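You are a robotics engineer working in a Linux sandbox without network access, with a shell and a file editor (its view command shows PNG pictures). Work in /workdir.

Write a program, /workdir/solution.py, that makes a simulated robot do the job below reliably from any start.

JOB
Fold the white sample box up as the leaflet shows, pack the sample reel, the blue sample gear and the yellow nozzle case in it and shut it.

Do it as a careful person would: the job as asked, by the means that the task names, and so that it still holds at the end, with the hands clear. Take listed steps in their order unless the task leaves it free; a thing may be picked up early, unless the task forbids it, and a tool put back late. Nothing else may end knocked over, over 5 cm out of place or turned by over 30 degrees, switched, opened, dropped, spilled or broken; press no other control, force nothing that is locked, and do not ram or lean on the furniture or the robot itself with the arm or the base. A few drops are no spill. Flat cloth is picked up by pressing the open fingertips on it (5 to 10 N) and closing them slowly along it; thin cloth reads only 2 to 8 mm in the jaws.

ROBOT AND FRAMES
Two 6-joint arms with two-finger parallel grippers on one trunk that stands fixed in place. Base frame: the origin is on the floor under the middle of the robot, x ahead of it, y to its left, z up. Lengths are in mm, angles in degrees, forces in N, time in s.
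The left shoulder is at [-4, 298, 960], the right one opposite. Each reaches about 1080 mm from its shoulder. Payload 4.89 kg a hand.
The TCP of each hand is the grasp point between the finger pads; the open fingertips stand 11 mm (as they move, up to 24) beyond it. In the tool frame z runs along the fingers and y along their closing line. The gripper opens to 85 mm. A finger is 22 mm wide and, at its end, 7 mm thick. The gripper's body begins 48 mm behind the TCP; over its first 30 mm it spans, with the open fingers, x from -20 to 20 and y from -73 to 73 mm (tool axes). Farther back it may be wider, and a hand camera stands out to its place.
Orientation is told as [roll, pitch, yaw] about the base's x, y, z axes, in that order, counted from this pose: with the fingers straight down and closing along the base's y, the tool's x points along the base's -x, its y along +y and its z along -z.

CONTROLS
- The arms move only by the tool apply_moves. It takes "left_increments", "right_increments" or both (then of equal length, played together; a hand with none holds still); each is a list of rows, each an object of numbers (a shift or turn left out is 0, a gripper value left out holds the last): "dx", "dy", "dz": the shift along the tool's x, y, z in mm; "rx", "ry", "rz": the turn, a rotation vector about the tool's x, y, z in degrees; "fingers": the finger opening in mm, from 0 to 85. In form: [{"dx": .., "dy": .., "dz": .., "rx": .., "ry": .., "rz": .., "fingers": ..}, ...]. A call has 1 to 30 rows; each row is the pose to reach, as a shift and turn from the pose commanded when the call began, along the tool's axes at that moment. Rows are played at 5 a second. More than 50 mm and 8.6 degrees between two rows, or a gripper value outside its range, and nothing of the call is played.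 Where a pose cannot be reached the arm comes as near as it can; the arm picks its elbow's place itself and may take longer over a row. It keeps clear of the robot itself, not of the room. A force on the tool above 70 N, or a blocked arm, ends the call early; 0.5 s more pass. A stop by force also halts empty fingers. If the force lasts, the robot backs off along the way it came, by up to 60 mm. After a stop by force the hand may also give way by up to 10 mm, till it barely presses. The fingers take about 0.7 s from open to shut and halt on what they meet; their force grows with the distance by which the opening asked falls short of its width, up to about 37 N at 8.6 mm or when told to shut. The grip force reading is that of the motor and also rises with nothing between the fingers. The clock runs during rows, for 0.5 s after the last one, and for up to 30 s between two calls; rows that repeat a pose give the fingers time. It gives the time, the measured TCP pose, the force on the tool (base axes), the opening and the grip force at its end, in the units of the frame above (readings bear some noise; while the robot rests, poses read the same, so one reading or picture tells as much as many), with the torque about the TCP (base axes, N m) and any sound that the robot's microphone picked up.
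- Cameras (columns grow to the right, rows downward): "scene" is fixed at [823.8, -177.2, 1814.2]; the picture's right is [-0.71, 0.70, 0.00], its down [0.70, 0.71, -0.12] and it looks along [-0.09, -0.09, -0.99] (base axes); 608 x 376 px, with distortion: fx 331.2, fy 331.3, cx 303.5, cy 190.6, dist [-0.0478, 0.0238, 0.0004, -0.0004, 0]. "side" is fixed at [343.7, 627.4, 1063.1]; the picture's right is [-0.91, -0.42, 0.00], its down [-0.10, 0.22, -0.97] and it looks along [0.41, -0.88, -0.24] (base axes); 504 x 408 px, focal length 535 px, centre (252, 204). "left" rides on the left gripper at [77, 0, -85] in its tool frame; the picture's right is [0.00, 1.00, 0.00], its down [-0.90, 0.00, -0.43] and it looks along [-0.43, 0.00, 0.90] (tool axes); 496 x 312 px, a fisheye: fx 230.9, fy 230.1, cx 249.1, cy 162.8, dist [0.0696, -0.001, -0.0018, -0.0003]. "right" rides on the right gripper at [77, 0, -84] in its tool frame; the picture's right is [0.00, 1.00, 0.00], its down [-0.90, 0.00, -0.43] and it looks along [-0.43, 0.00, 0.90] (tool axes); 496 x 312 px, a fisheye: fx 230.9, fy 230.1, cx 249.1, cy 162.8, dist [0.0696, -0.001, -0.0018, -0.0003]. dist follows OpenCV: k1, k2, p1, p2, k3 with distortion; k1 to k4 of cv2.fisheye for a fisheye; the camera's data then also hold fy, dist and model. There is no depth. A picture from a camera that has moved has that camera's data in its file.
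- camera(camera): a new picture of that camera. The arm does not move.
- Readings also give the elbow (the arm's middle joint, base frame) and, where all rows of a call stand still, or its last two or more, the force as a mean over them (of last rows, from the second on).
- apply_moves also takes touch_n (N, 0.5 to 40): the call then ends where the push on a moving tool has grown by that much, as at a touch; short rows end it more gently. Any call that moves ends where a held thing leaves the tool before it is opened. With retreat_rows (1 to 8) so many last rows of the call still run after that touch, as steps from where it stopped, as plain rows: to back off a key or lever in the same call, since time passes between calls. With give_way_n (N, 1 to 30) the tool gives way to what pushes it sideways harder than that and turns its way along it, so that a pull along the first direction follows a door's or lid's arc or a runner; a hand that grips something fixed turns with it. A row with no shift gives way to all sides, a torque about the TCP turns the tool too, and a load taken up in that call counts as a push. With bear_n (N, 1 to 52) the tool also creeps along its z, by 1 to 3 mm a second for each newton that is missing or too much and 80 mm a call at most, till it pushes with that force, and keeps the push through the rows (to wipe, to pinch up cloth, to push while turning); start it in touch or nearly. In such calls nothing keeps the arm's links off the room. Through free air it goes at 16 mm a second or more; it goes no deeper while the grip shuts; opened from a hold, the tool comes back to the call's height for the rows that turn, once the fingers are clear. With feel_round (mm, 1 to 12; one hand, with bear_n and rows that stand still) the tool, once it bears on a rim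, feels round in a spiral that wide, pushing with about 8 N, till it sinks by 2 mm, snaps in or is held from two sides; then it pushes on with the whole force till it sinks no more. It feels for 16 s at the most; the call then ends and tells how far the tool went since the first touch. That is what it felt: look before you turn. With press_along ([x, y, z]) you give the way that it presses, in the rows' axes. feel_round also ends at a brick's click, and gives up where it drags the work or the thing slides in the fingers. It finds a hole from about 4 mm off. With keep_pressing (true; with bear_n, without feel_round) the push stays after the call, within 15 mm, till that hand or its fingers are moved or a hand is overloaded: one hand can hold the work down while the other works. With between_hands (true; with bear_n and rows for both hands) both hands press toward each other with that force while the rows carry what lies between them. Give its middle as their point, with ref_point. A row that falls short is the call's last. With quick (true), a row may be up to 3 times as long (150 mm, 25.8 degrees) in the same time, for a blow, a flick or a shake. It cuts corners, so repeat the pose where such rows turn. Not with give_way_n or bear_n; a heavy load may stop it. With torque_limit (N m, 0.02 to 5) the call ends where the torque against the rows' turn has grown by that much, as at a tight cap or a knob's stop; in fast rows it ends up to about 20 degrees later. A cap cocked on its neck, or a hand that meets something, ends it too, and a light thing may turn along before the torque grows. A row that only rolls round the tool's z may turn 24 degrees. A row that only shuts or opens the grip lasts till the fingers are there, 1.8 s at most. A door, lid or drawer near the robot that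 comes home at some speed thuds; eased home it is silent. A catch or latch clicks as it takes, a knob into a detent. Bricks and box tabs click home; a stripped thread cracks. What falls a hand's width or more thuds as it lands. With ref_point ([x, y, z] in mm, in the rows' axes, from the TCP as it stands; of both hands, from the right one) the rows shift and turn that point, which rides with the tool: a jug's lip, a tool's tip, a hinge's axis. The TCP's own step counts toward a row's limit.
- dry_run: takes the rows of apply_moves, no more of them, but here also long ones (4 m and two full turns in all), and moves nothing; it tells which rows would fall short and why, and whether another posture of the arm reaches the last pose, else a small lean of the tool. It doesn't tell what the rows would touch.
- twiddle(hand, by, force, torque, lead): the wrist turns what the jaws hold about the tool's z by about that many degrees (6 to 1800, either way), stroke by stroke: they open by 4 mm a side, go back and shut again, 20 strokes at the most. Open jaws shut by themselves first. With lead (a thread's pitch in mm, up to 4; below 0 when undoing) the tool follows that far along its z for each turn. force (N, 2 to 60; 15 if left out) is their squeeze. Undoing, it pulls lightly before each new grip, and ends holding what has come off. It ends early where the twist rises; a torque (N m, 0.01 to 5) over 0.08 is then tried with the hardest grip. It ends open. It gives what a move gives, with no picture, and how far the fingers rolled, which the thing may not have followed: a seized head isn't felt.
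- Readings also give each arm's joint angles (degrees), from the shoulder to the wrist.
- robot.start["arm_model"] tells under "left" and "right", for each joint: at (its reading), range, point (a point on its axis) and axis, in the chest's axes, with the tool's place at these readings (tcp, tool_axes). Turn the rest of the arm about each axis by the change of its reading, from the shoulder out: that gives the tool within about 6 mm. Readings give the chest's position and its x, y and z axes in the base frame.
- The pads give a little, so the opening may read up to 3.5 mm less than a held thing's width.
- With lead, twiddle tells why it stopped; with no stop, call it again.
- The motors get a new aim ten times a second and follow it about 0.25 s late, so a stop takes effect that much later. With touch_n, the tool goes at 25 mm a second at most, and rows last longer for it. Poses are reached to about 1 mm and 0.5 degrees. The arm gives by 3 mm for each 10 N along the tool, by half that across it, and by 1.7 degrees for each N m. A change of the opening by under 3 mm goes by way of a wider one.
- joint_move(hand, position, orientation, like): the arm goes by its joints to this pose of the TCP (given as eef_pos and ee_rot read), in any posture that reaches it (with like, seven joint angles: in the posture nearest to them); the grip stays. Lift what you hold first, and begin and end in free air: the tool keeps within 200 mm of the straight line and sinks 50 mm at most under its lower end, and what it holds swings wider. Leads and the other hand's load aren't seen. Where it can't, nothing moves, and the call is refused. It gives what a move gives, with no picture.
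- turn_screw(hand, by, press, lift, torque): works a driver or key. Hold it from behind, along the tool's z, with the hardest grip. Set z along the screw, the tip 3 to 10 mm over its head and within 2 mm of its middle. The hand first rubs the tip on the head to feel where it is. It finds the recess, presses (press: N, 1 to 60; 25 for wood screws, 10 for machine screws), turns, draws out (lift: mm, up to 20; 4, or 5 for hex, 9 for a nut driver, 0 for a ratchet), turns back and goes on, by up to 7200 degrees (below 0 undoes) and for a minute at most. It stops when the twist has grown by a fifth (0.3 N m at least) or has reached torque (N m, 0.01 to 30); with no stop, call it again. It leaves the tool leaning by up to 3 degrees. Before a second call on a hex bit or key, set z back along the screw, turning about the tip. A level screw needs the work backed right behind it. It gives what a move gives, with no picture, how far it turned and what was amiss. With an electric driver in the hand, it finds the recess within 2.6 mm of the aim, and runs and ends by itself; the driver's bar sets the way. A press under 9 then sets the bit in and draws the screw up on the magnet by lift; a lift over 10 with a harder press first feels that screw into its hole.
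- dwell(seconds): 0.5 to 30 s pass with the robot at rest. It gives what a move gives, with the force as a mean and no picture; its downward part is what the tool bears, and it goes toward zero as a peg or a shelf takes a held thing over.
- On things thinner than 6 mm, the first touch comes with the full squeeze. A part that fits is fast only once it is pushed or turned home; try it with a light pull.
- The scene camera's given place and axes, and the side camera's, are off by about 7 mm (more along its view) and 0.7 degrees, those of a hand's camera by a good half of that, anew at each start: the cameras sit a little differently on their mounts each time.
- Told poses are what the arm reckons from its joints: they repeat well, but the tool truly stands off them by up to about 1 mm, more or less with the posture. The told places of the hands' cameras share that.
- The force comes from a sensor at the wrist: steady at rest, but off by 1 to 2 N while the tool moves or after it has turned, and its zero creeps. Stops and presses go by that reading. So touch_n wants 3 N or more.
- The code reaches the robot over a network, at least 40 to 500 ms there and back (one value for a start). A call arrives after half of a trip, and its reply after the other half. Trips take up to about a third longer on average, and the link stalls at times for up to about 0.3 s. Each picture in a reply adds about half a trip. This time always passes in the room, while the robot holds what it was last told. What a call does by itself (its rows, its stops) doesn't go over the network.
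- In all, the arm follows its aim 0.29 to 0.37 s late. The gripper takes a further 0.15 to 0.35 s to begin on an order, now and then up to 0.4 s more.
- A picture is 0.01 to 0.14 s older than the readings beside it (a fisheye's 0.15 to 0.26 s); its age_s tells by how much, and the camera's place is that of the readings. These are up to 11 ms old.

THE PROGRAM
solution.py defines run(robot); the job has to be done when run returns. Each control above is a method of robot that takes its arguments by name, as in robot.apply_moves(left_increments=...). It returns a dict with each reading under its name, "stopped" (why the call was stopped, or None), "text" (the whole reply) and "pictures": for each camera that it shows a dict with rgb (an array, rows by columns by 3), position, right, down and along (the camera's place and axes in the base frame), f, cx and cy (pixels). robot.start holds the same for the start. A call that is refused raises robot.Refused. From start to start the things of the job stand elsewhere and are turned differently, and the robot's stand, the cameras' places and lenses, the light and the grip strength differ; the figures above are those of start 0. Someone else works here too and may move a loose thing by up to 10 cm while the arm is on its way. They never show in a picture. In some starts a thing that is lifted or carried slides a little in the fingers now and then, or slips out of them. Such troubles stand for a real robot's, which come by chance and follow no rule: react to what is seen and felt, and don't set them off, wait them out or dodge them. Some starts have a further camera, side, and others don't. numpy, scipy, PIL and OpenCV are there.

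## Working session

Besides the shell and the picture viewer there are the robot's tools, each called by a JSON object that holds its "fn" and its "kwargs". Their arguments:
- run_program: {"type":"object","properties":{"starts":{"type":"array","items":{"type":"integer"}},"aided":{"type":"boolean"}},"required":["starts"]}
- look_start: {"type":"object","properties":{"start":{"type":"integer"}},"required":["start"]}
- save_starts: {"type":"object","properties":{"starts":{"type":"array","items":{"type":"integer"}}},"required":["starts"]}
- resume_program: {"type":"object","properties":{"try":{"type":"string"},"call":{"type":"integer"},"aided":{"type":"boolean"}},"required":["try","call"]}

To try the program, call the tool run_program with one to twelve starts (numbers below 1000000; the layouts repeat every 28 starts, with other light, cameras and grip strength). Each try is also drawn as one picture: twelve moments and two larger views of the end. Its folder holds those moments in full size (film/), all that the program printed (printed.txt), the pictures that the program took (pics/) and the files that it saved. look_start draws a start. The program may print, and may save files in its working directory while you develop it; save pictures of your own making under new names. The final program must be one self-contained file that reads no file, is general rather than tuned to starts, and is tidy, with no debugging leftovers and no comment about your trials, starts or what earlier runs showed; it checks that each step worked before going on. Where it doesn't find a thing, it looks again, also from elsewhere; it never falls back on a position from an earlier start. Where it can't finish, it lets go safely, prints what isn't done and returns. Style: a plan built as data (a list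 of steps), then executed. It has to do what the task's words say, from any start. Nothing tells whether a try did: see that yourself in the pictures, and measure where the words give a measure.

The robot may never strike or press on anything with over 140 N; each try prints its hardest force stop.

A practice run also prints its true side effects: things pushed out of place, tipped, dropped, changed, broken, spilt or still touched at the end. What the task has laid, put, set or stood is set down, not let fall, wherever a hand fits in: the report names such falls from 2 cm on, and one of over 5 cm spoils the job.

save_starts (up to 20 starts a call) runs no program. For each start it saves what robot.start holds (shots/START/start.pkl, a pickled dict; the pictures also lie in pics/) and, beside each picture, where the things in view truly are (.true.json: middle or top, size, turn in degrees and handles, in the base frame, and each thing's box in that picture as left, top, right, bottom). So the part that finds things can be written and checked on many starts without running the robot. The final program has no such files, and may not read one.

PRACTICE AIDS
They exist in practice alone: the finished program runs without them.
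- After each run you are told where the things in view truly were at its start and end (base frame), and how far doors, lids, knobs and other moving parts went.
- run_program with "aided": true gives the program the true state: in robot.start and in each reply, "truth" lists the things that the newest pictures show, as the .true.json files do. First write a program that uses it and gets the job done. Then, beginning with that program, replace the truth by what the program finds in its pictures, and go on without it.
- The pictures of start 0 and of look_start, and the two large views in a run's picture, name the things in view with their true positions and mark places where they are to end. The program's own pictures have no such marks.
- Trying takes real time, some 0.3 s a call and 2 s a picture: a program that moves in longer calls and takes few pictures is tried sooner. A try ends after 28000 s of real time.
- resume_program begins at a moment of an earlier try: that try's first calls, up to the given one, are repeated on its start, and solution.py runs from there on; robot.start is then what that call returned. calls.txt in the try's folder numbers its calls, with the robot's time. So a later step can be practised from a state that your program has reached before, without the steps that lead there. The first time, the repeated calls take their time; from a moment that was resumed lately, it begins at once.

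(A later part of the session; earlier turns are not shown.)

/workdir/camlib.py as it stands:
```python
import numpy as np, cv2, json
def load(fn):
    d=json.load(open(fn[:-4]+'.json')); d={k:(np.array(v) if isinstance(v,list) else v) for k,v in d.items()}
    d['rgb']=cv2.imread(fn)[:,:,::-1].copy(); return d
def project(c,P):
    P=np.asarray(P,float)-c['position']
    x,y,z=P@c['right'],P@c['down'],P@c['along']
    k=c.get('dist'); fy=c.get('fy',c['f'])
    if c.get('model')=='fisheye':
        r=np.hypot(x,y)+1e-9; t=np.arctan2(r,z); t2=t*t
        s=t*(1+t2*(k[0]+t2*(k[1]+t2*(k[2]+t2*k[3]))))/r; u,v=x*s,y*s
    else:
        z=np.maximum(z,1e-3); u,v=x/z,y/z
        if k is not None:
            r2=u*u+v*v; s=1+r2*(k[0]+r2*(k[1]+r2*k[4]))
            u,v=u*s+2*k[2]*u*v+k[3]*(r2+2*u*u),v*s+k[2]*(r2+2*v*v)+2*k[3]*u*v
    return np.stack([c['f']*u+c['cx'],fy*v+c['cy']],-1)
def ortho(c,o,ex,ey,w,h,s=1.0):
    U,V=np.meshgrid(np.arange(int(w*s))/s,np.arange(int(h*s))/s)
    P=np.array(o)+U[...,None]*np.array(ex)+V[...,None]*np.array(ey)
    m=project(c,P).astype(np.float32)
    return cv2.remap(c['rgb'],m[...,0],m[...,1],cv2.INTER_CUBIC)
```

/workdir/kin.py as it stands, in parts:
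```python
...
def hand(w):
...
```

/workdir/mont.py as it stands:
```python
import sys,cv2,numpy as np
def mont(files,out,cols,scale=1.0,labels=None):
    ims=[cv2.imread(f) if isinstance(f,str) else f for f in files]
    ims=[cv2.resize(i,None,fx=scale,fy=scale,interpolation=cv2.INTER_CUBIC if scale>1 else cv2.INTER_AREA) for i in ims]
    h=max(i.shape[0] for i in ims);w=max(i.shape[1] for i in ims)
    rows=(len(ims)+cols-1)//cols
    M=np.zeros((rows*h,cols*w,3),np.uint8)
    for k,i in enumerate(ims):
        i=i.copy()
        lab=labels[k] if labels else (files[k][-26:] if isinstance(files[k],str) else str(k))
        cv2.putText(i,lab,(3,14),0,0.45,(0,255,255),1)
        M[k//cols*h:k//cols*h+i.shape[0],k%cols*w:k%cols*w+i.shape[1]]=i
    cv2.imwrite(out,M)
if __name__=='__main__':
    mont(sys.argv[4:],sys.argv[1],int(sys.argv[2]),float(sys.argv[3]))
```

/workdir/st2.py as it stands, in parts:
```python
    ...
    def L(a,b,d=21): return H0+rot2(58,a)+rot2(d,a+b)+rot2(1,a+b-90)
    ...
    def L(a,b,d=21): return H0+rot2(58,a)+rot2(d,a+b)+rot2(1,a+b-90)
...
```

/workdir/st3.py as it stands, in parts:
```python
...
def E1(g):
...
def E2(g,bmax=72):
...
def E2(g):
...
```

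View /workdir/v/a.png

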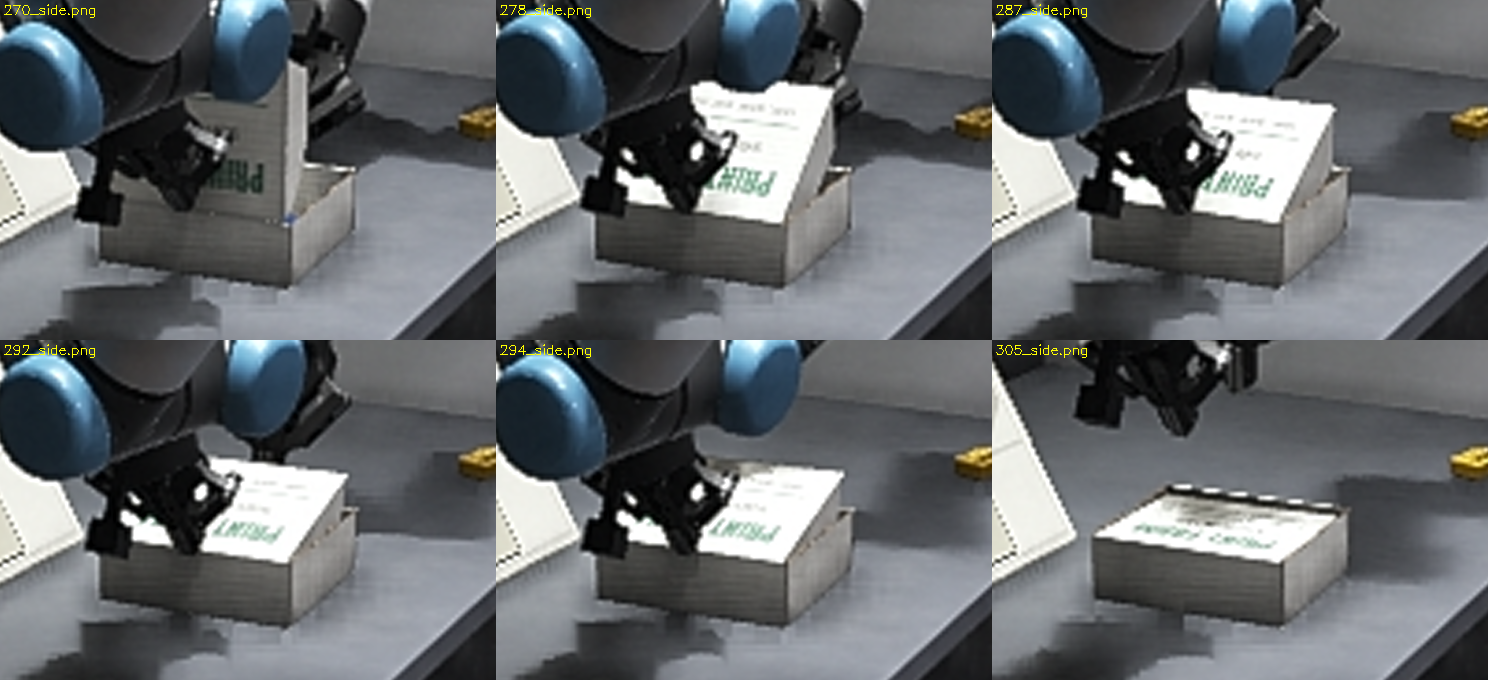

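```bash
cd /workdir
cat > o1.py <<'E'
import sys,numpy as np,cv2
from camlib import *
from mont import mont
ims=[];L=[]
for s in map(int,sys.argv[1:]):
    c=load(f'shots/{s}/pics/000_scene.png')
    im=ortho(c,(1250,650,740),(0,-1,0),(-1,0,0),1350,950,.3)
    ims.append(im[:,:,::-1].copy());L.append(str(s))
mont(ims,'v/a.png',4,1,L)
E
python3 o1.py $(seq 0 15)
```

```text
(no output)
```

View /workdir/v/a.png

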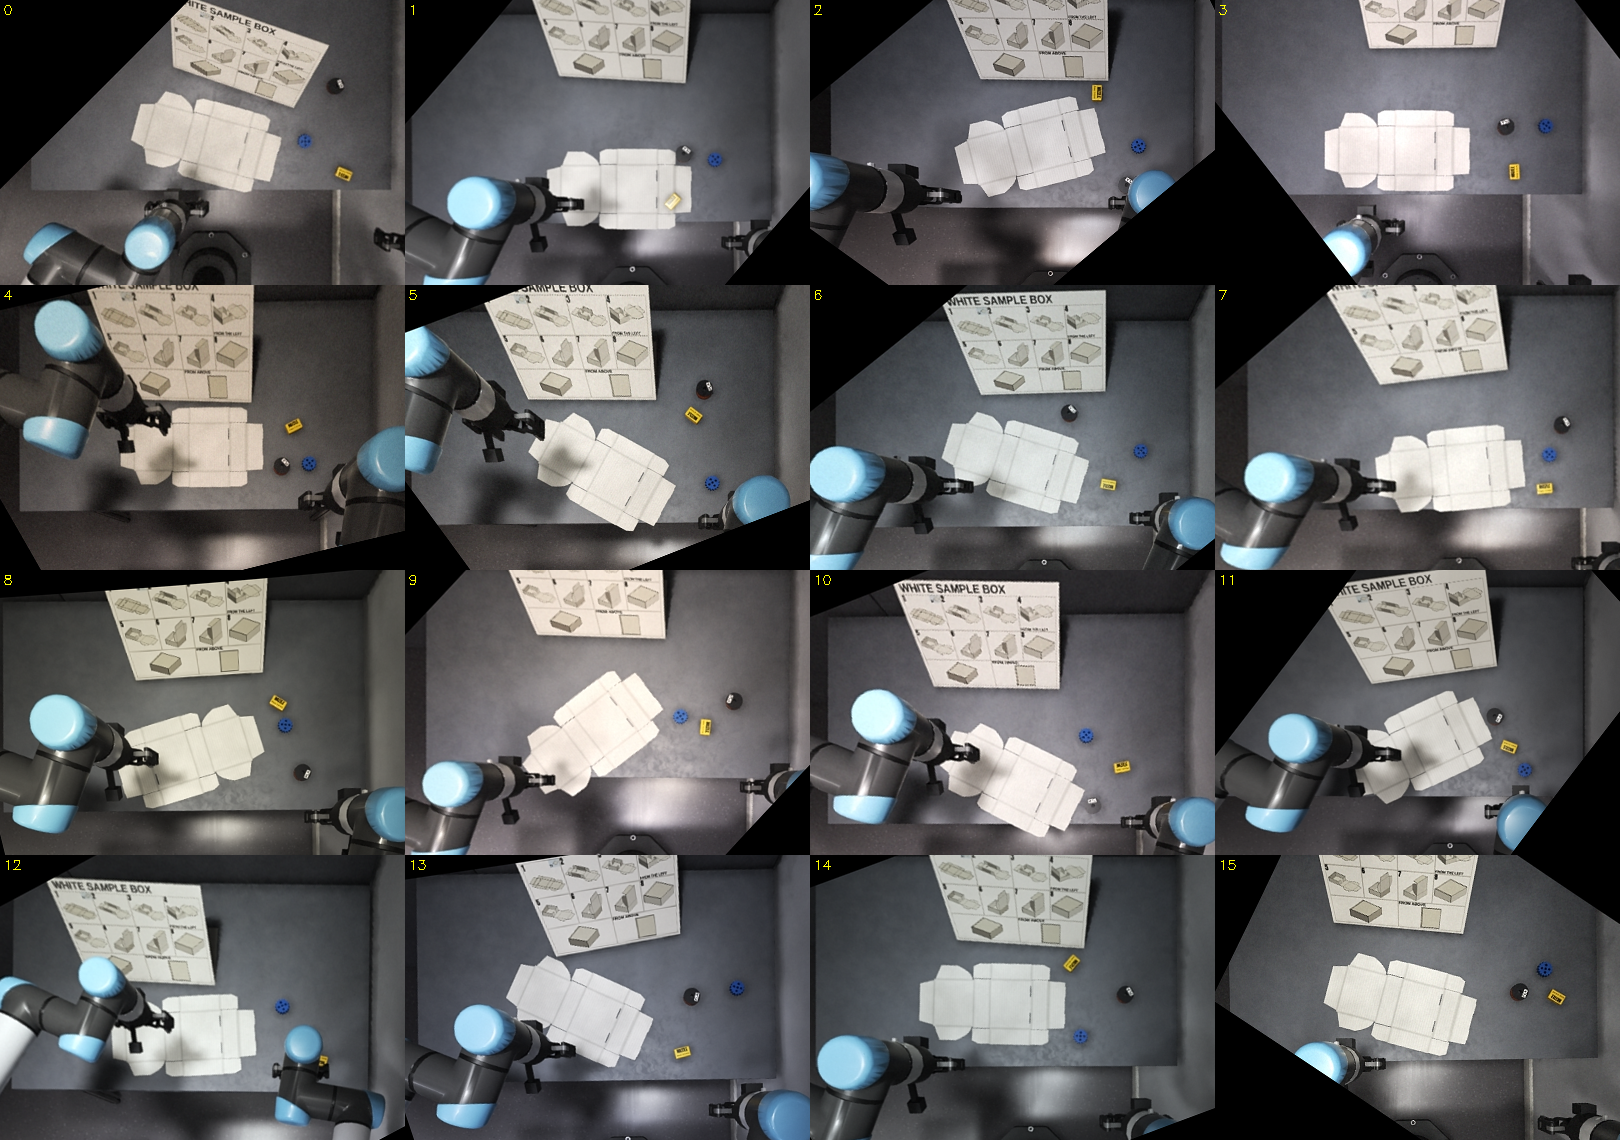

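```bash
cd /workdir; python3 o1.py $(seq 16 27)
```

```text
(no output)
```

View /workdir/v/a.png

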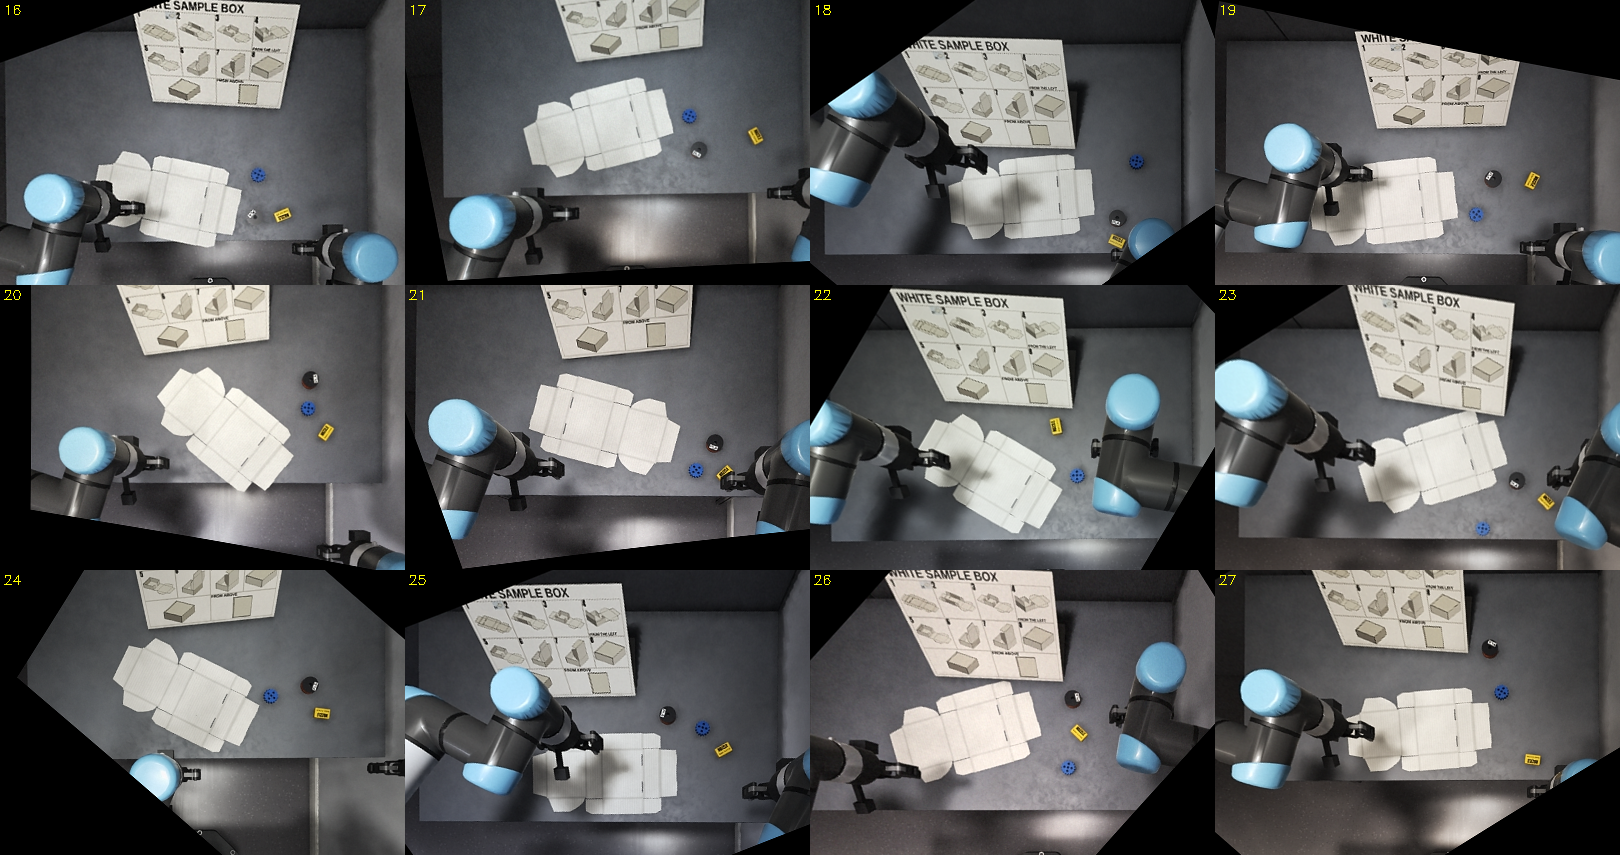

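```bash
cd /workdir; python3 - <<'E'
import pickle,numpy as np
for s in range(28):
    d=pickle.load(open(f'shots/{s}/start.pkl','rb'))
    f=lambda k:np.round(d[k]).astype(int).tolist()
    c=d['pictures']['scene']
    print(s,f('left_eef_pos'),f('left_ee_rot'),f('left_joint angles'),'|',f('right_eef_pos'),f('right_ee_rot'),f('right_joint angles'),np.round(c['position']).astype(int).tolist(),round(c['f']))
print(d.keys(), c.keys(), d['pictures']['left'].keys()); print(d['arm_model']['left']['range'],d['arm_model']['right']['range'])
E
```

```text
0 [626, -26, 994] [0, 0, 0] [28, 32, 0, 70, 102, 90, 28] | [553, -569, 1011] [0, 0, 0] [-32, 4, 0, 106, 110, 90, -32] [824, -177, 1814] 331
1 [560, 17, 1041] [0, 0, 0] [27, 20, 0, 82, 101, 90, 27] | [471, -439, 1010] [0, 0, 0] [-22, -11, 0, 120, 109, 90, -22] [554, -268, 1750] 355
2 [559, 30, 1057] [0, 0, 0] [26, 18, 0, 81, 100, 90, 26] | [550, -426, 983] [0, 0, 0] [-17, 2, 0, 112, 114, 90, -17] [505, -366, 1710] 446
3 [558, 58, 1038] [0, 0, 0] [23, 16, 0, 87, 103, 90, 23] | [412, -380, 1057] [0, 0, 0] [-16, -22, 0, 120, 98, 90, -16] [674, -84, 1815] 360
4 [642, 84, 1013] [0, 0, 0] [18, 25, 0, 79, 103, 90, 19] | [444, -341, 1058] [0, 0, 0] [-8, -16, 0, 116, 100, 90, -8] [323, -171, 1665] 420
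5 [620, 98, 1041] [0, 0, 0] [18, 20, 0, 81, 101, 90, 18] | [412, -380, 1026] [0, 0, 0] [-16, -21, 0, 124, 103, 90, -16] [332, -265, 1728] 465
6 [560, 26, 1063] [0, 0, 0] [26, 18, 0, 80, 98, 90, 26] | [490, -463, 1039] [0, 0, 0] [-24, -9, 0, 114, 105, 90, -24] [509, -320, 1734] 340
7 [560, -24, 1004] [0, 0, 0] [30, 24, 0, 80, 105, 90, 30] | [384, -572, 1015] [0, 0, 0] [-47, -20, 0, 125, 105, 90, -47] [515, -408, 1764] 301
8 [553, 94, 1050] [0, 0, 0] [20, 12, 0, 90, 102, 90, 20] | [422, -368, 1056] [0, 0, 0] [-13, -20, 0, 119, 99, 90, -13] [412, -140, 1763] 394
9 [552, 100, 995] [0, 0, 0] [20, 14, 0, 96, 110, 90, 20] | [540, -487, 1018] [0, 0, 0] [-24, -1, 0, 109, 108, 90, -24] [566, -287, 1808] 346
10 [555, 78, 1058] [0, 0, 0] [22, 14, 0, 87, 101, 90, 22] | [406, -386, 1022] [0, 0, 0] [-17, -22, 0, 125, 103, 90, -17] [397, -186, 1780] 308
11 [607, -8, 1008] [0, 0, 0] [27, 28, 0, 75, 103, 90, 27] | [483, -355, 1071] [0, 0, 0] [-10, -11, 0, 110, 99, 90, -10] [524, -328, 1761] 434
12 [558, 50, 1042] [0, 0, 0] [24, 17, 0, 85, 102, 90, 24] | [442, -345, 1018] [0, 0, 0] [-9, -15, 0, 122, 106, 90, -9] [195, -319, 2096] 465
13 [555, 72, 1034] [0, 0, 0] [22, 15, 0, 89, 104, 90, 22] | [420, -371, 1079] [0, 0, 0] [-14, -21, 0, 116, 95, 90, -14] [449, -199, 1787] 381
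14 [554, 82, 1050] [0, 0, 0] [21, 14, 0, 88, 102, 90, 21] | [432, -356, 1060] [0, 0, 0] [-11, -18, 0, 118, 99, 90, -11] [537, -217, 1753] 353
15 [550, 107, 1016] [0, 0, 0] [19, 12, 0, 95, 107, 90, 19] | [406, -387, 1007] [0, 0, 0] [-17, -22, 0, 127, 106, 90, -17] [557, -35, 1776] 431
16 [541, 147, 1006] [0, 0, 0] [16, 9, 0, 101, 110, 90, 16] | [445, -341, 1006] [0, 0, 0] [-8, -14, 0, 122, 108, 90, -8] [479, -122, 1764] 316
17 [559, 43, 1078] [0, 0, 0] [25, 17, 0, 80, 97, 90, 25] | [597, -537, 991] [0, 0, 0] [-26, 9, 0, 103, 112, 90, -26] [588, -210, 1811] 425
18 [560, -17, 1071] [0, 0, 0] [30, 22, 0, 74, 96, 90, 30] | [366, -425, 991] [0, 0, 0] [-27, -29, 0, 134, 105, 90, -27] [295, -373, 1752] 467
19 [607, 142, 1005] [0, 0, 0] [14, 17, 0, 90, 108, 90, 14] | [445, -341, 1032] [0, 0, 0] [-8, -15, 0, 119, 104, 90, -8] [482, -89, 1783] 392
20 [641, 88, 987] [0, 0, 0] [18, 25, 0, 82, 107, 90, 18] | [440, -405, 1028] [0, 0, 0] [-18, -17, 0, 121, 104, 90, -18] [570, -172, 1751] 416
21 [552, 95, 1052] [0, 0, 0] [20, 12, 0, 90, 102, 90, 20] | [524, -387, 1066] [0, 0, 0] [-13, -5, 0, 106, 101, 90, -13] [389, -175, 1773] 463
22 [593, 96, 987] [0, 0, 0] [19, 19, 0, 90, 110, 90, 19] | [600, -385, 1022] [0, 0, 0] [-11, 7, 0, 101, 108, 90, -11] [414, -345, 1716] 361
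23 [559, 40, 1049] [0, 0, 0] [25, 18, 0, 83, 101, 90, 25] | [501, -476, 1075] [0, 0, 0] [-25, -9, 0, 108, 99, 90, -25] [327, -304, 1732] 323
24 [557, 65, 1022] [0, 0, 0] [23, 16, 0, 89, 105, 90, 23] | [569, -489, 993] [0, 0, 0] [-23, 4, 0, 108, 112, 90, -23] [575, -11, 1780] 452
25 [560, 1, 1020] [0, 0, 0] [28, 22, 0, 82, 104, 90, 28] | [444, -459, 1060] [0, 0, 0] [-26, -17, 0, 116, 99, 90, -26] [326, -238, 1767] 409
26 [539, 156, 1003] [0, 0, 0] [15, 8, 0, 102, 110, 90, 15] | [669, -431, 988] [0, 0, 0] [-14, 17, 0, 93, 110, 90, -14] [440, -330, 1722] 393
27 [641, 86, 974] [0, 0, 0] [18, 26, 0, 83, 109, 90, 18] | [491, -435, 989] [0, 0, 0] [-20, -7, 0, 120, 113, 90, -20] [445, -298, 1739] 402
dict_keys(['stopped', 'text', 'time', 'left_eef_pos', 'left_ee_rot', 'left_force', 'left_moment', 'left_width', 'left_grasp_force', 'left_joint angles', 'left_elbow', 'right_eef_pos', 'right_ee_rot', 'right_force', 'right_moment', 'right_width', 'right_grasp_force', 'right_joint angles', 'right_elbow', 'chest position', 'chest axes', 'pictures', 'arm_model']) dict_keys(['position', 'right', 'down', 'along', 'f', 'cx', 'cy', 'fy', 'dist', 'model', 'age_s', 'rgb']) dict_keys(['position', 'right', 'down', 'along', 'f', 'cx', 'cy', 'fy', 'dist', 'model', 'age_s', 'rgb'])
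[[-170.0, 170.0], [-95.0, 112.0], [0.0, 0.0], [2.0, 164.0], [-66.0, 273.0], [-170.0, 170.0], [-175.0, 175.0]] [[-170.0, 170.0], [-95.0, 112.0], [0.0, 0.0], [2.0, 164.0], [-66.0, 273.0], [-170.0, 170.0], [-175.0, 175.0]]
```

```bash
cd /workdir; python3 - <<'E'
import pickle,numpy as np
R0=np.diag([-1.,1,-1])
for s in range(28):
    d=pickle.load(open(f'shots/{s}/start.pkl','rb')); o=[]
    for h in('left','right'):
        c=d['pictures'][h]; o+=[c['rgb'].shape[:2],c.get('model'),round(c['f']),np.round(R0@(np.array(c['position'])-d[h+'_eef_pos'])),np.round(R0@c['along'],2),np.round(R0@c['right'],1)]
    print(s,*o,d['pictures']['scene']['rgb'].shape[:2],d['pictures']['scene'].get('model'),'side' in d['pictures'])
E
python3 mont.py v/a.png 4 .8 shots/{1,2,4,6,10,13,16,18,22,23,25,26}/pics/000_right.png
```

```text
0 (312, 496) fisheye 231 [ 78.  -0. -85.] [-0.43 -0.    0.9 ] [0. 1. 0.] (312, 496) fisheye 231 [ 77.   0. -84.] [-0.43 -0.    0.9 ] [0. 1. 0.] (376, 608) radial True
1 (312, 496) fisheye 231 [ 76.   0. -84.] [-0.43  0.    0.9 ] [-0.  1. -0.] (312, 496) fisheye 231 [ 77.  -1. -84.] [-0.43  0.    0.9 ] [-0.  1. -0.] (376, 608) radial True
2 (312, 496) fisheye 231 [ 76.  -1. -85.] [-0.43 -0.    0.9 ] [-0.  1.  0.] (312, 496) fisheye 231 [ 78.  -0. -84.] [-0.43  0.    0.9 ] [ 0.  1. -0.] (376, 608) radial True
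3 (312, 496) fisheye 231 [ 79.   1. -84.] [-0.43 -0.    0.9 ] [0. 1. 0.] (312, 496) fisheye 231 [ 76.   0. -84.] [-0.43  0.    0.9 ] [-0.  1. -0.] (376, 608) radial True
4 (312, 496) fisheye 231 [ 78.  -1. -85.] [-0.43  0.    0.9 ] [ 0.  1. -0.] (312, 496) fisheye 231 [ 77.   1. -85.] [-0.43  0.    0.9 ] [0. 1. 0.] (376, 608) radial True
5 (312, 496) fisheye 231 [ 78.   0. -85.] [-0.43  0.    0.9 ] [ 0.  1. -0.] (312, 496) fisheye 231 [ 77.   0. -84.] [-0.43  0.    0.9 ] [-0.  1. -0.] (376, 608) radial True
6 (312, 496) fisheye 231 [ 77.   1. -84.] [-0.43 -0.    0.9 ] [0. 1. 0.] (312, 496) fisheye 231 [ 76.   0. -84.] [-0.43 -0.    0.9 ] [-0.  1.  0.] (376, 608) radial True
7 (312, 496) fisheye 231 [ 77.  -1. -84.] [-0.43  0.    0.9 ] [0. 1. 0.] (312, 496) fisheye 231 [ 77.   0. -84.] [-0.43 -0.    0.9 ] [0. 1. 0.] (376, 608) radial True
8 (312, 496) fisheye 231 [ 77.  -0. -84.] [-0.43 -0.    0.9 ] [-0.  1. -0.] (312, 496) fisheye 231 [ 77.   0. -84.] [-0.43  0.    0.9 ] [0. 1. 0.] (376, 608) radial True
9 (312, 496) fisheye 231 [ 77.  -1. -85.] [-0.43 -0.    0.9 ] [0. 1. 0.] (312, 496) fisheye 231 [ 77.   0. -84.] [-0.43  0.    0.9 ] [ 0.  1. -0.] (376, 608) radial True
10 (312, 496) fisheye 231 [ 76.  -1. -82.] [-0.43  0.    0.9 ] [ 0.  1. -0.] (312, 496) fisheye 231 [ 77.   1. -84.] [-0.43  0.    0.9 ] [ 0.  1. -0.] (376, 608) radial True
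11 (312, 496) fisheye 231 [ 76.  -0. -84.] [-0.43 -0.    0.9 ] [-0.  1.  0.] (312, 496) fisheye 231 [ 78.  -0. -84.] [-0.43  0.    0.9 ] [-0.  1. -0.] (376, 608) radial True
12 (312, 496) fisheye 231 [ 78.  -0. -84.] [-0.43  0.    0.9 ] [-0.  1. -0.] (312, 496) fisheye 231 [ 77.   1. -85.] [-0.43  0.    0.9 ] [ 0.  1. -0.] (376, 608) radial True
13 (312, 496) fisheye 231 [ 76.  -0. -85.] [-0.43  0.    0.9 ] [-0.  1. -0.] (312, 496) fisheye 231 [ 78.  -0. -84.] [-0.43 -0.    0.9 ] [-0.  1. -0.] (376, 608) radial True
14 (312, 496) fisheye 231 [ 78.   0. -84.] [-0.43 -0.    0.9 ] [-0.  1.  0.] (312, 496) fisheye 231 [ 76.   0. -84.] [-0.43 -0.    0.9 ] [-0.  1.  0.] (376, 608) radial True
15 (312, 496) fisheye 231 [ 78.  -1. -84.] [-0.43 -0.    0.9 ] [0. 1. 0.] (312, 496) fisheye 231 [ 77.   1. -84.] [-0.43  0.    0.9 ] [-0.  1.  0.] (376, 608) radial True
16 (312, 496) fisheye 231 [ 77.  -1. -84.] [-0.43 -0.    0.9 ] [0. 1. 0.] (312, 496) fisheye 231 [ 77.   0. -85.] [-0.43 -0.    0.9 ] [-0.  1.  0.] (376, 608) radial True
17 (312, 496) fisheye 231 [ 77.  -0. -84.] [-0.43 -0.    0.9 ] [-0.  1.  0.] (312, 496) fisheye 231 [ 77.   0. -84.] [-0.43 -0.    0.9 ] [-0.  1.  0.] (376, 608) radial True
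18 (312, 496) fisheye 231 [ 78.  -1. -85.] [-0.43  0.    0.9 ] [ 0.  1. -0.] (312, 496) fisheye 231 [ 77.   0. -84.] [-0.43  0.    0.9 ] [-0.  1. -0.] (376, 608) radial True
19 (312, 496) fisheye 231 [ 76.  -0. -85.] [-0.43 -0.    0.9 ] [-0.  1.  0.] (312, 496) fisheye 231 [ 77.  -1. -84.] [-0.43  0.    0.9 ] [-0.  1. -0.] (376, 608) radial True
20 (312, 496) fisheye 231 [ 76.  -0. -84.] [-0.43 -0.    0.9 ] [-0.  1. -0.] (312, 496) fisheye 231 [ 77.  -0. -84.] [-0.43 -0.    0.9 ] [-0.  1.  0.] (376, 608) radial True
21 (312, 496) fisheye 231 [ 76.  -0. -85.] [-0.43  0.    0.9 ] [-0.  1. -0.] (312, 496) fisheye 231 [ 78.   0. -84.] [-0.43 -0.    0.9 ] [-0.  1.  0.] (376, 608) radial True
22 (312, 496) fisheye 231 [ 76.  -0. -85.] [-0.43  0.    0.9 ] [-0.  1. -0.] (312, 496) fisheye 231 [ 78.   0. -84.] [-0.43  0.    0.9 ] [0. 1. 0.] (376, 608) radial True
23 (312, 496) fisheye 231 [ 77.  -0. -85.] [-0.43  0.    0.9 ] [ 0.  1. -0.] (312, 496) fisheye 231 [ 77.   0. -84.] [-0.43  0.    0.9 ] [-0.  1. -0.] (376, 608) radial True
24 (312, 496) fisheye 231 [ 76.   0. -85.] [-0.43  0.    0.9 ] [ 0.  1. -0.] (312, 496) fisheye 231 [ 77.  -0. -85.] [-0.43  0.    0.9 ] [ 0.  1. -0.] (376, 608) radial True
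25 (312, 496) fisheye 231 [ 77.   0. -84.] [-0.43  0.    0.9 ] [ 0.  1. -0.] (312, 496) fisheye 231 [ 76.  -0. -84.] [-0.43  0.    0.9 ] [ 0.  1. -0.] (376, 608) radial True
26 (312, 496) fisheye 231 [ 79.   0. -84.] [-0.43 -0.    0.9 ] [-0.  1. -0.] (312, 496) fisheye 231 [ 76.  -0. -84.] [-0.43 -0.    0.9 ] [-0.  1. -0.] (376, 608) radial True
27 (312, 496) fisheye 231 [ 77.  -0. -84.] [-0.43 -0.    0.9 ] [0. 1. 0.] (312, 496) fisheye 231 [ 77.   1. -84.] [-0.43 -0.    0.9 ] [0. 1. 0.] (376, 608) radial True
```

View /workdir/v/a.png

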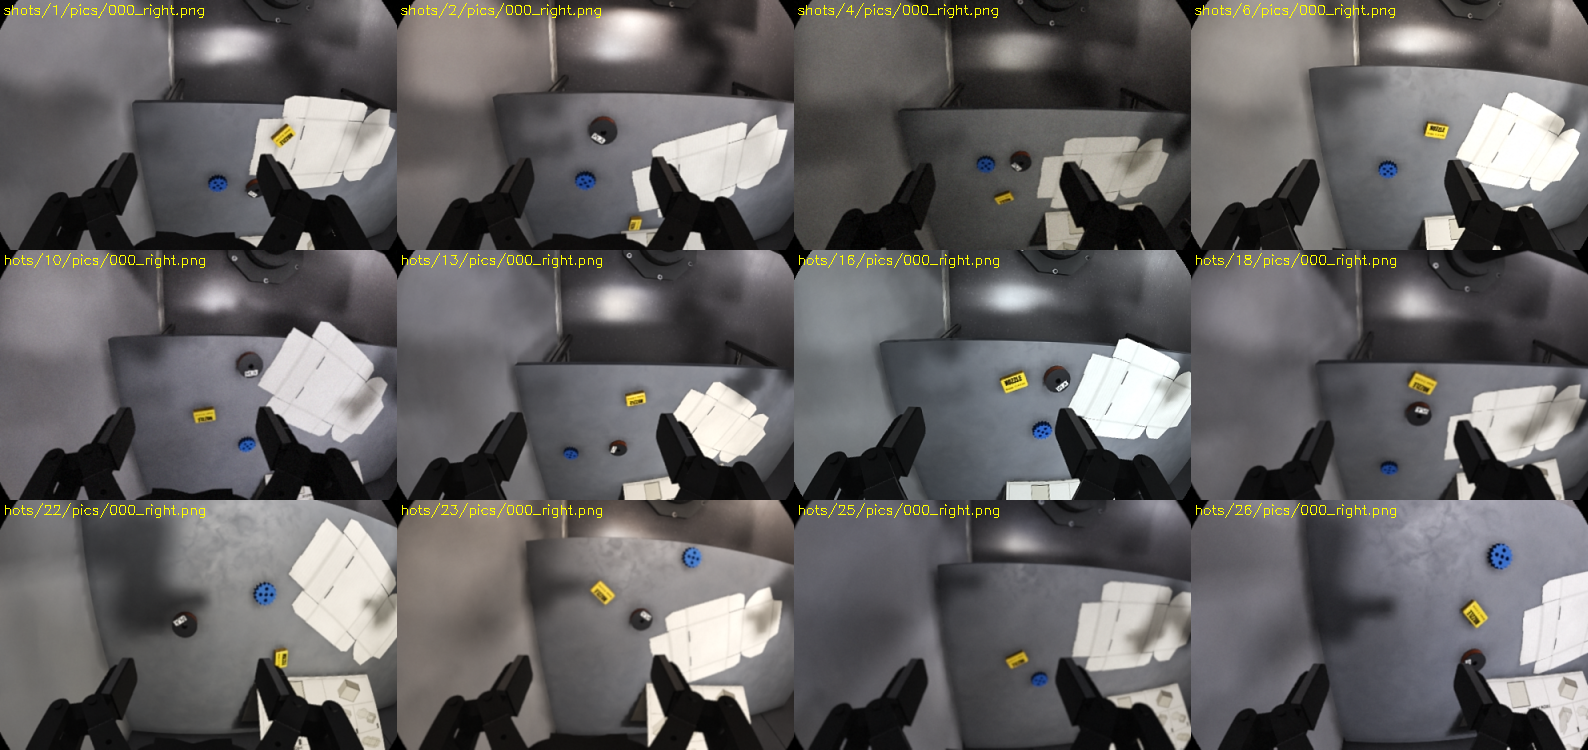

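```bash
cd /workdir; tail -12 runs/029_start12/calls.txt | cut -c1-400; cat runs/*/log.txt runs/*/printed.txt runs/*/calls.txt | grep -o 'stopped.*' | sed 's/[0-9.]\+/N/g' | sort | uniq -c | sort -rn | cut -c1-420 | head -20; cat runs/*/log.txt runs/*/printed.txt | grep -o '.\{30\}reach.*' | head -4 | cut -c1-400; python3 -c "
import pickle;print(pickle.load(open('shots/3/start.pkl','rb'))['text'])"
```

```text
249 543.6 s camera
250 546.1 s apply_moves
251 547.7 s apply_moves
252 549.7 s apply_moves
253 558.3 s dwell
254 559.3 s apply_moves
255 560.5 s apply_moves
256 561.5 s apply_moves
257 562.7 s apply_moves
258 568.3 s dwell
259 568.5 s camera
260 599.2 s dwell
     15 stopped in row N (right hand): the held thing left the tool; the commanded pose is now the measured one
     14 stopped in row N (right hand): TOUCH's line, as far along as t
     14 stopped in row N (left hand): TOUCH's line, as far along as th
      5 stopped', 'text', 'time', 'left_eef_pos', 'left_ee_rot', 'left_force', 'left_moment', 'left_width', 'left_grasp_force', 'left_joint angles', 'left_elbow', 'right_eef_pos', 'right_ee_rot', 'right_force', 'right_moment', 'right_width', 'right_grasp_force', 'right_joint angles', 'right_elbow', "left joints allow a turn about the tool's z of", 'chest position', 'chest axes', 'truth', 'pictures'] []
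      4 stopped in row N (right hand): the force on the tool passed its limit at N N (the readings are from after the
      3 stopped in row N (right hand): the force on the tool changed by as much as was asked; the commanded pose now lies on the row's line, as far along as the tool got stopped in row N (right hand): the force on the tool changed by as much as was asked; the commanded pose now lies on the row's line, as far along as the tool got
      2 stopped', 'text', 'time', 'left_eef_pos', 'left_ee_rot', 'left_force', 'left_moment', 'left_width', 'left_grasp_force', 'left_joint angles', 'left_elbow', 'left hand out of reach, approached as far as the arm can', 'right_eef_pos', 'right_ee_rot', 'right_force', 'right_moment', 'right_width', 'right_grasp_force', 'right_joint angles', 'right_elbow', "left joints allow a turn about the tool's z of", 'chest pos
      2 stopped in row N (left hand): the held thing left the tool; the commanded pose is now the measured one
      2 stopped in row N (left hand): the force on the tool changed by as much as was asked (hand on the other arm); t
      1 stopped', 'text', 'time', 'left_eef_pos', 'left_ee_rot', 'left_force', 'left_moment', 'left_width', 'left_grasp_force', 'left_joint angles', 'left_elbow', 'right_eef_pos', 'right_ee_rot', 'right_force', 'right_moment', 'right_width', 'right_grasp_force', 'right_joint angles', 'right_elbow', "left joints allow a turn about the tool's z of", 'chest position', 'chest axes', 'heard', 'truth', 'pictures']
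      1 stopped', 'text', 'time', 'left_eef_pos', 'left_ee_rot', 'left_force', 'left_mean force', 'left_still pressing with', 'left_moment', 'left_width', 'left_grasp_force', 'left_joint angles', 'left_elbow', 'right_eef_pos', 'right_ee_rot', 'right_force', 'right_mean force', 'right_moment', 'right_width', 'right_grasp_force', 'right_joint angles', 'right_elbow', "right joints allow a turn about the tool's z of", 'c
      1 stopped in row N (left hand): the force on the tool changed by as much as was asked; the commanded pose now lies on the row's line, as far along as the tool got stopped in row N (left hand): the force on the tool changed by as much as was asked; the commanded pose now lies on the row's line, as far along as the tool got
eft_elbow', 'left hand out of reach, approached as far as the arm can', 'right_eef_pos', 'right_ee_rot', 'right_force', 'right_moment', 'right_width', 'right_grasp_force', 'right_joint angles', 'right_elbow', "left joints allow a turn about the tool's z of", 'chest position', 'chest axes', 'truth', 'pictures'] []
eft_elbow', 'left hand out of reach, approached as far as the arm can', 'right_eef_pos', 'right_ee_rot', 'right_force', 'right_moment', 'right_width', 'right_grasp_force', 'right_joint angles', 'right_elbow', "left joints allow a turn about the tool's z of", 'chest position', 'chest axes', 'truth', 'pictures'] []
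time: 0.0
left_eef_pos: [557.6, 58.5, 1038.5]
left_ee_rot: [0.0, 0.0, 0.0]
left_force: [0.0, 0.0, 0.0]
left_moment: [0.0, 0.0, 0.0]
left_width: 85.0
left_grasp_force: 0.0
left_joint angles: [23.4, 16.1, 0.0, 86.8, 103.0, 90.0, 23.4]
left_elbow: [166.1, 366.9, 1367.9]
right_eef_pos: [412.3, -380.0, 1057.2]
right_ee_rot: [0.1, 0.0, -0.1]
right_force: [0.0, 0.0, 0.0]
right_moment: [0.0, 0.0, 0.0]
right_width: 85.0
right_grasp_force: 0.1
right_joint angles: [-15.8, -22.1, 0.0, 120.1, 98.0, 89.9, -15.7]
right_elbow: [-92.1, -370.0, 1354.0]
chest position: [0.1, 0.2, 959.8]
chest axes: [[1.0, 0.0, 0.0], [0.0, 1.0, 0.0], [0.0, 0.0, 1.0]]
```

```bash
mkdir -p /workdir/src; cd /workdir; cat > src/10_base.py <<'E'
"""Fold the white sample box, pack the reel, the gear and the nozzle case, and shut it.

Box frame: the origin lies on the table under the middle of the box's floor, y points
toward the lid, z up.  Lengths are in mm, angles in degrees, forces in N.
"""
from collections import namedtuple

import cv2
import numpy as np
from scipy.ndimage import gaussian_filter, map_coordinates
from scipy.optimize import least_squares
from scipy.spatial.transform import Rotation

# ---------------------------------------------------------------- geometry

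X, Y, Z = np.eye(3)
LEFT, RIGHT = HANDS = ("left", "right")
FINGERS_DOWN = np.diag([-1.0, 1.0, -1.0])


def vec(*values):
    return np.array(values, float)


def sind(angle):
    return np.sin(np.radians(angle))


def cosd(angle):
    return np.cos(np.radians(angle))


def wrap(angle, period=360):
    return (angle + period / 2) % period - period / 2


def turn(axis, angle=1.0):
    return Rotation.from_rotvec(np.radians(angle) * np.asarray(axis, float)).as_matrix()


def span(start, stop, step):
    """Evenly spaced values from start to stop, both included, at most step apart."""
    return np.linspace(start, stop, int(np.ceil(abs(stop - start) / step)) + 1)


class StepFailed(Exception):
    """A step did not have the effect that it should have."""


E
cat > src/20_model.py <<'E'
# ---------------------------------------------------------------- the box

Panel = namedtuple("Panel", "parent outward hinge corners")
HALF_WIDTH, HALF_DEPTH, HEIGHT, LID_LENGTH = 81.0, 69.5, 53.0, 132.0


def symmetric(*corners):
    return [(x, y) for x, y in corners] + [(-x, y) for x, y in reversed(corners)]


def cutting_pattern():
    """The flat blank: each panel's parent, the way it points, its crease and its corners."""
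    panels = {
        "floor": Panel(None, Y, 0, symmetric((81, -69.5), (81, 69.5))),
        "front wall": Panel("floor", -Y, 69.5, symmetric((81, -69.5), (81, -122.7))),
        "wall top": Panel("front wall", -Y, 122.7, symmetric((79, -122.7), (79, -127.6))),
        "inner wall": Panel("wall top", -Y, 127.6, symmetric((79, -127.6), (76, -180))),
        "back wall": Panel("floor", Y, 69.5, symmetric((81, 69.5), (81, 122.5))),
        "lid": Panel("back wall", Y, 122.5, symmetric((77.5, 122.5), (77.5, 254.6))),
        "flap": Panel("lid", Y, 254.6, symmetric((71, 254.6), (60, 301.5))),
    }
    side = [(81, -67.2), (134.3, -67.2), (134.3, 67.2), (81, 67.2)]
    front_ear = [(82.5, -67.2), (82.5, -129), (124, -129), (133, -110), (133, -67.2)]
    back_ear = [(82.5, 67.2), (82.5, 125), (124, 125), (133, 106), (133, 67.2)]
    wing = [(77.5, 127), (94.7, 131), (109.3, 142), (119, 159), (122.5, 178.5), (122.5, 232.5), (77.5, 251)]
    for name, sign in (("near", -1), ("far", 1)):
        mirror = vec(sign, 1)
        panels[name + " side"] = Panel("floor", sign * X, 81, side * mirror)
        panels[name + " front ear"] = Panel(name + " side", -Y, 67.2, front_ear * mirror)
        panels[name + " back ear"] = Panel(name + " side", Y, 67.2, back_ear * mirror)
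        panels[name + " wing"] = Panel("lid", sign * X, 77.5, wing * mirror)
    return panels


def rim_points(corners, spacing=5):
    """Points all round a flat polygon."""
    corners = np.c_[corners, np.zeros(len(corners))]
    return np.concatenate([np.linspace(a, b, int(np.linalg.norm(b - a) / spacing) + 1, endpoint=False)
                           for a, b in zip(corners, np.roll(corners, -1, axis=0))])


PANELS = cutting_pattern()
RIMS = {name: rim_points(panel.corners) for name, panel in PANELS.items()}
FLAT = dict.fromkeys(list(PANELS)[1:], 0.0)


def box_frame(box):
    """Origin and axes of a box, which is a dict of x, y, z, yaw and each panel's fold angle."""
    return vec(box["x"], box["y"], box["z"]), turn(Z, box["yaw"])


def box_rims(box):
    """The rim points of every panel in the base frame."""
    origin, axes = box_frame(box)
    placed = {"floor": (origin + Z, axes)}
    for name in FLAT:
        panel = PANELS[name]
        shift, axes = placed[panel.parent]
        crease = panel.outward * panel.hinge
        fold = turn((panel.outward[1], -panel.outward[0], 0), box[name])
        placed[name] = (shift + axes @ (crease - fold @ crease), axes @ fold)
    return [RIMS[name] @ axes.T + shift for name, (shift, axes) in placed.items()]


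E
cat > src/30_shot.py <<'E'
# ---------------------------------------------------------------- pictures

class Shot:
    """One picture with its camera.  mount is the camera's error (shift, turn) in its own axes."""

    def __init__(self, name, picture, mount, hands):
        self.name, self.picture, self.mount, self.hands = name, picture, mount, hands
        self.rgb = np.asarray(picture["rgb"], np.float32)
        smooth = cv2.GaussianBlur(self.rgb, (0, 0), 0.7)
        self.grey = smooth.mean(axis=2)
        self.warmth = smooth @ np.float32([1.0, 0.5, -0.5])

    def place(self, mount=None):
        mount = self.mount if mount is None else mount
        axes = np.array([self.picture[key] for key in ("right", "down", "along")], float).T
        return vec(*self.picture["position"]) + axes @ mount[:3], axes @ turn(mount[3:])

    def project(self, points, mount=None):
        position, axes = self.place(mount)
        x, y, z = np.moveaxis((points - position) @ axes, -1, 0)
        lens = self.picture
        k = np.r_[lens.get("dist", ()), np.zeros(5)]
        if lens.get("model") == "fisheye":
            radius = np.hypot(x, y) + 1e-9
            angle = np.arctan2(radius, z)
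            scale = angle * np.polyval([k[3], k[2], k[1], k[0], 1], np.minimum(angle, 1.5) ** 2) / radius
            u, v = x * scale, y * scale
        else:
            x, y = x / np.maximum(z, 1), y / np.maximum(z, 1)
            r2 = np.minimum(x * x + y * y, 2)
            scale = np.polyval([k[4], k[1], k[0], 1], r2)
            u = x * scale + 2 * k[2] * x * y + k[3] * (r2 + 2 * x * x)
            v = y * scale + 2 * k[3] * x * y + k[2] * (r2 + 2 * y * y)
        return np.stack([lens["f"] * u + lens["cx"], lens.get("fy", lens["f"]) * v + lens["cy"]], axis=-1)

    def sees(self, points):
        """Which points lie in the picture and are not hidden by a hand."""
        return self.read(self.clear, self.project(points)) > 0.99

    @cached_property
    def clear(self):
        mask = np.ones(self.grey.shape, np.float32)
        position, axes = self.place()
        circle = np.array([(cosd(a), sind(a)) for a in range(0, 360, 30)])
        for centre, radius in self.hands:
            ray = centre - position
            if ray @ axes[:, 2] > 0:
                across = np.linalg.svd(ray[None])[2][1:]
                cv2.fillPoly(mask, [np.int32(self.project(centre + radius * circle @ across))], 0)
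        return mask

    @staticmethod
    def read(image, pixels):
        return map_coordinates(image, [pixels[..., 1], pixels[..., 0]], order=1)

    def from_above(self, grid):
        """The colours at a grid of points, and where they are valid."""
        pixels = np.float32(self.project(grid))
        return cv2.remap(self.rgb, pixels, None, cv2.INTER_LINEAR), self.read(self.clear, pixels) > 0.99


def level_grid(low, high, z, step):
    xs, ys = np.meshgrid(np.arange(low[0], high[0], step), np.arange(low[1], high[1], step), indexing="ij")
    return np.dstack([xs, ys, np.full(xs.shape, float(z))])


E
cat > t1.py <<'E'
import pickle,json,sys,time
from functools import cached_property
for f in('10_base','20_model','30_shot'): exec(open(f'src/{f}.py').read())
from camlib import load
from mont import mont
ims=[]
for n in ('011','014','016'):
    c=load(f'runs/003_start0/pics/{n}_left.png'); s=Shot('left',c,np.zeros(6),[])
    box=dict(FLAT,x=754,y=-116,z=740,yaw=-15.2)
    im=cv2.resize(c['rgb'][:,:,::-1],None,fx=1.5,fy=1.5)
    for r in box_rims(box): cv2.polylines(im,[np.int32((s.project(r)+.5)*1.5*8-4)],True,(0,0,255),1,cv2.LINE_AA,3)
    ims.append(im)
mont(ims,'v/a.png',2,1,['']*3)
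E
python3 t1.py; python3 --version
```

```text
Python 3.13.15
```

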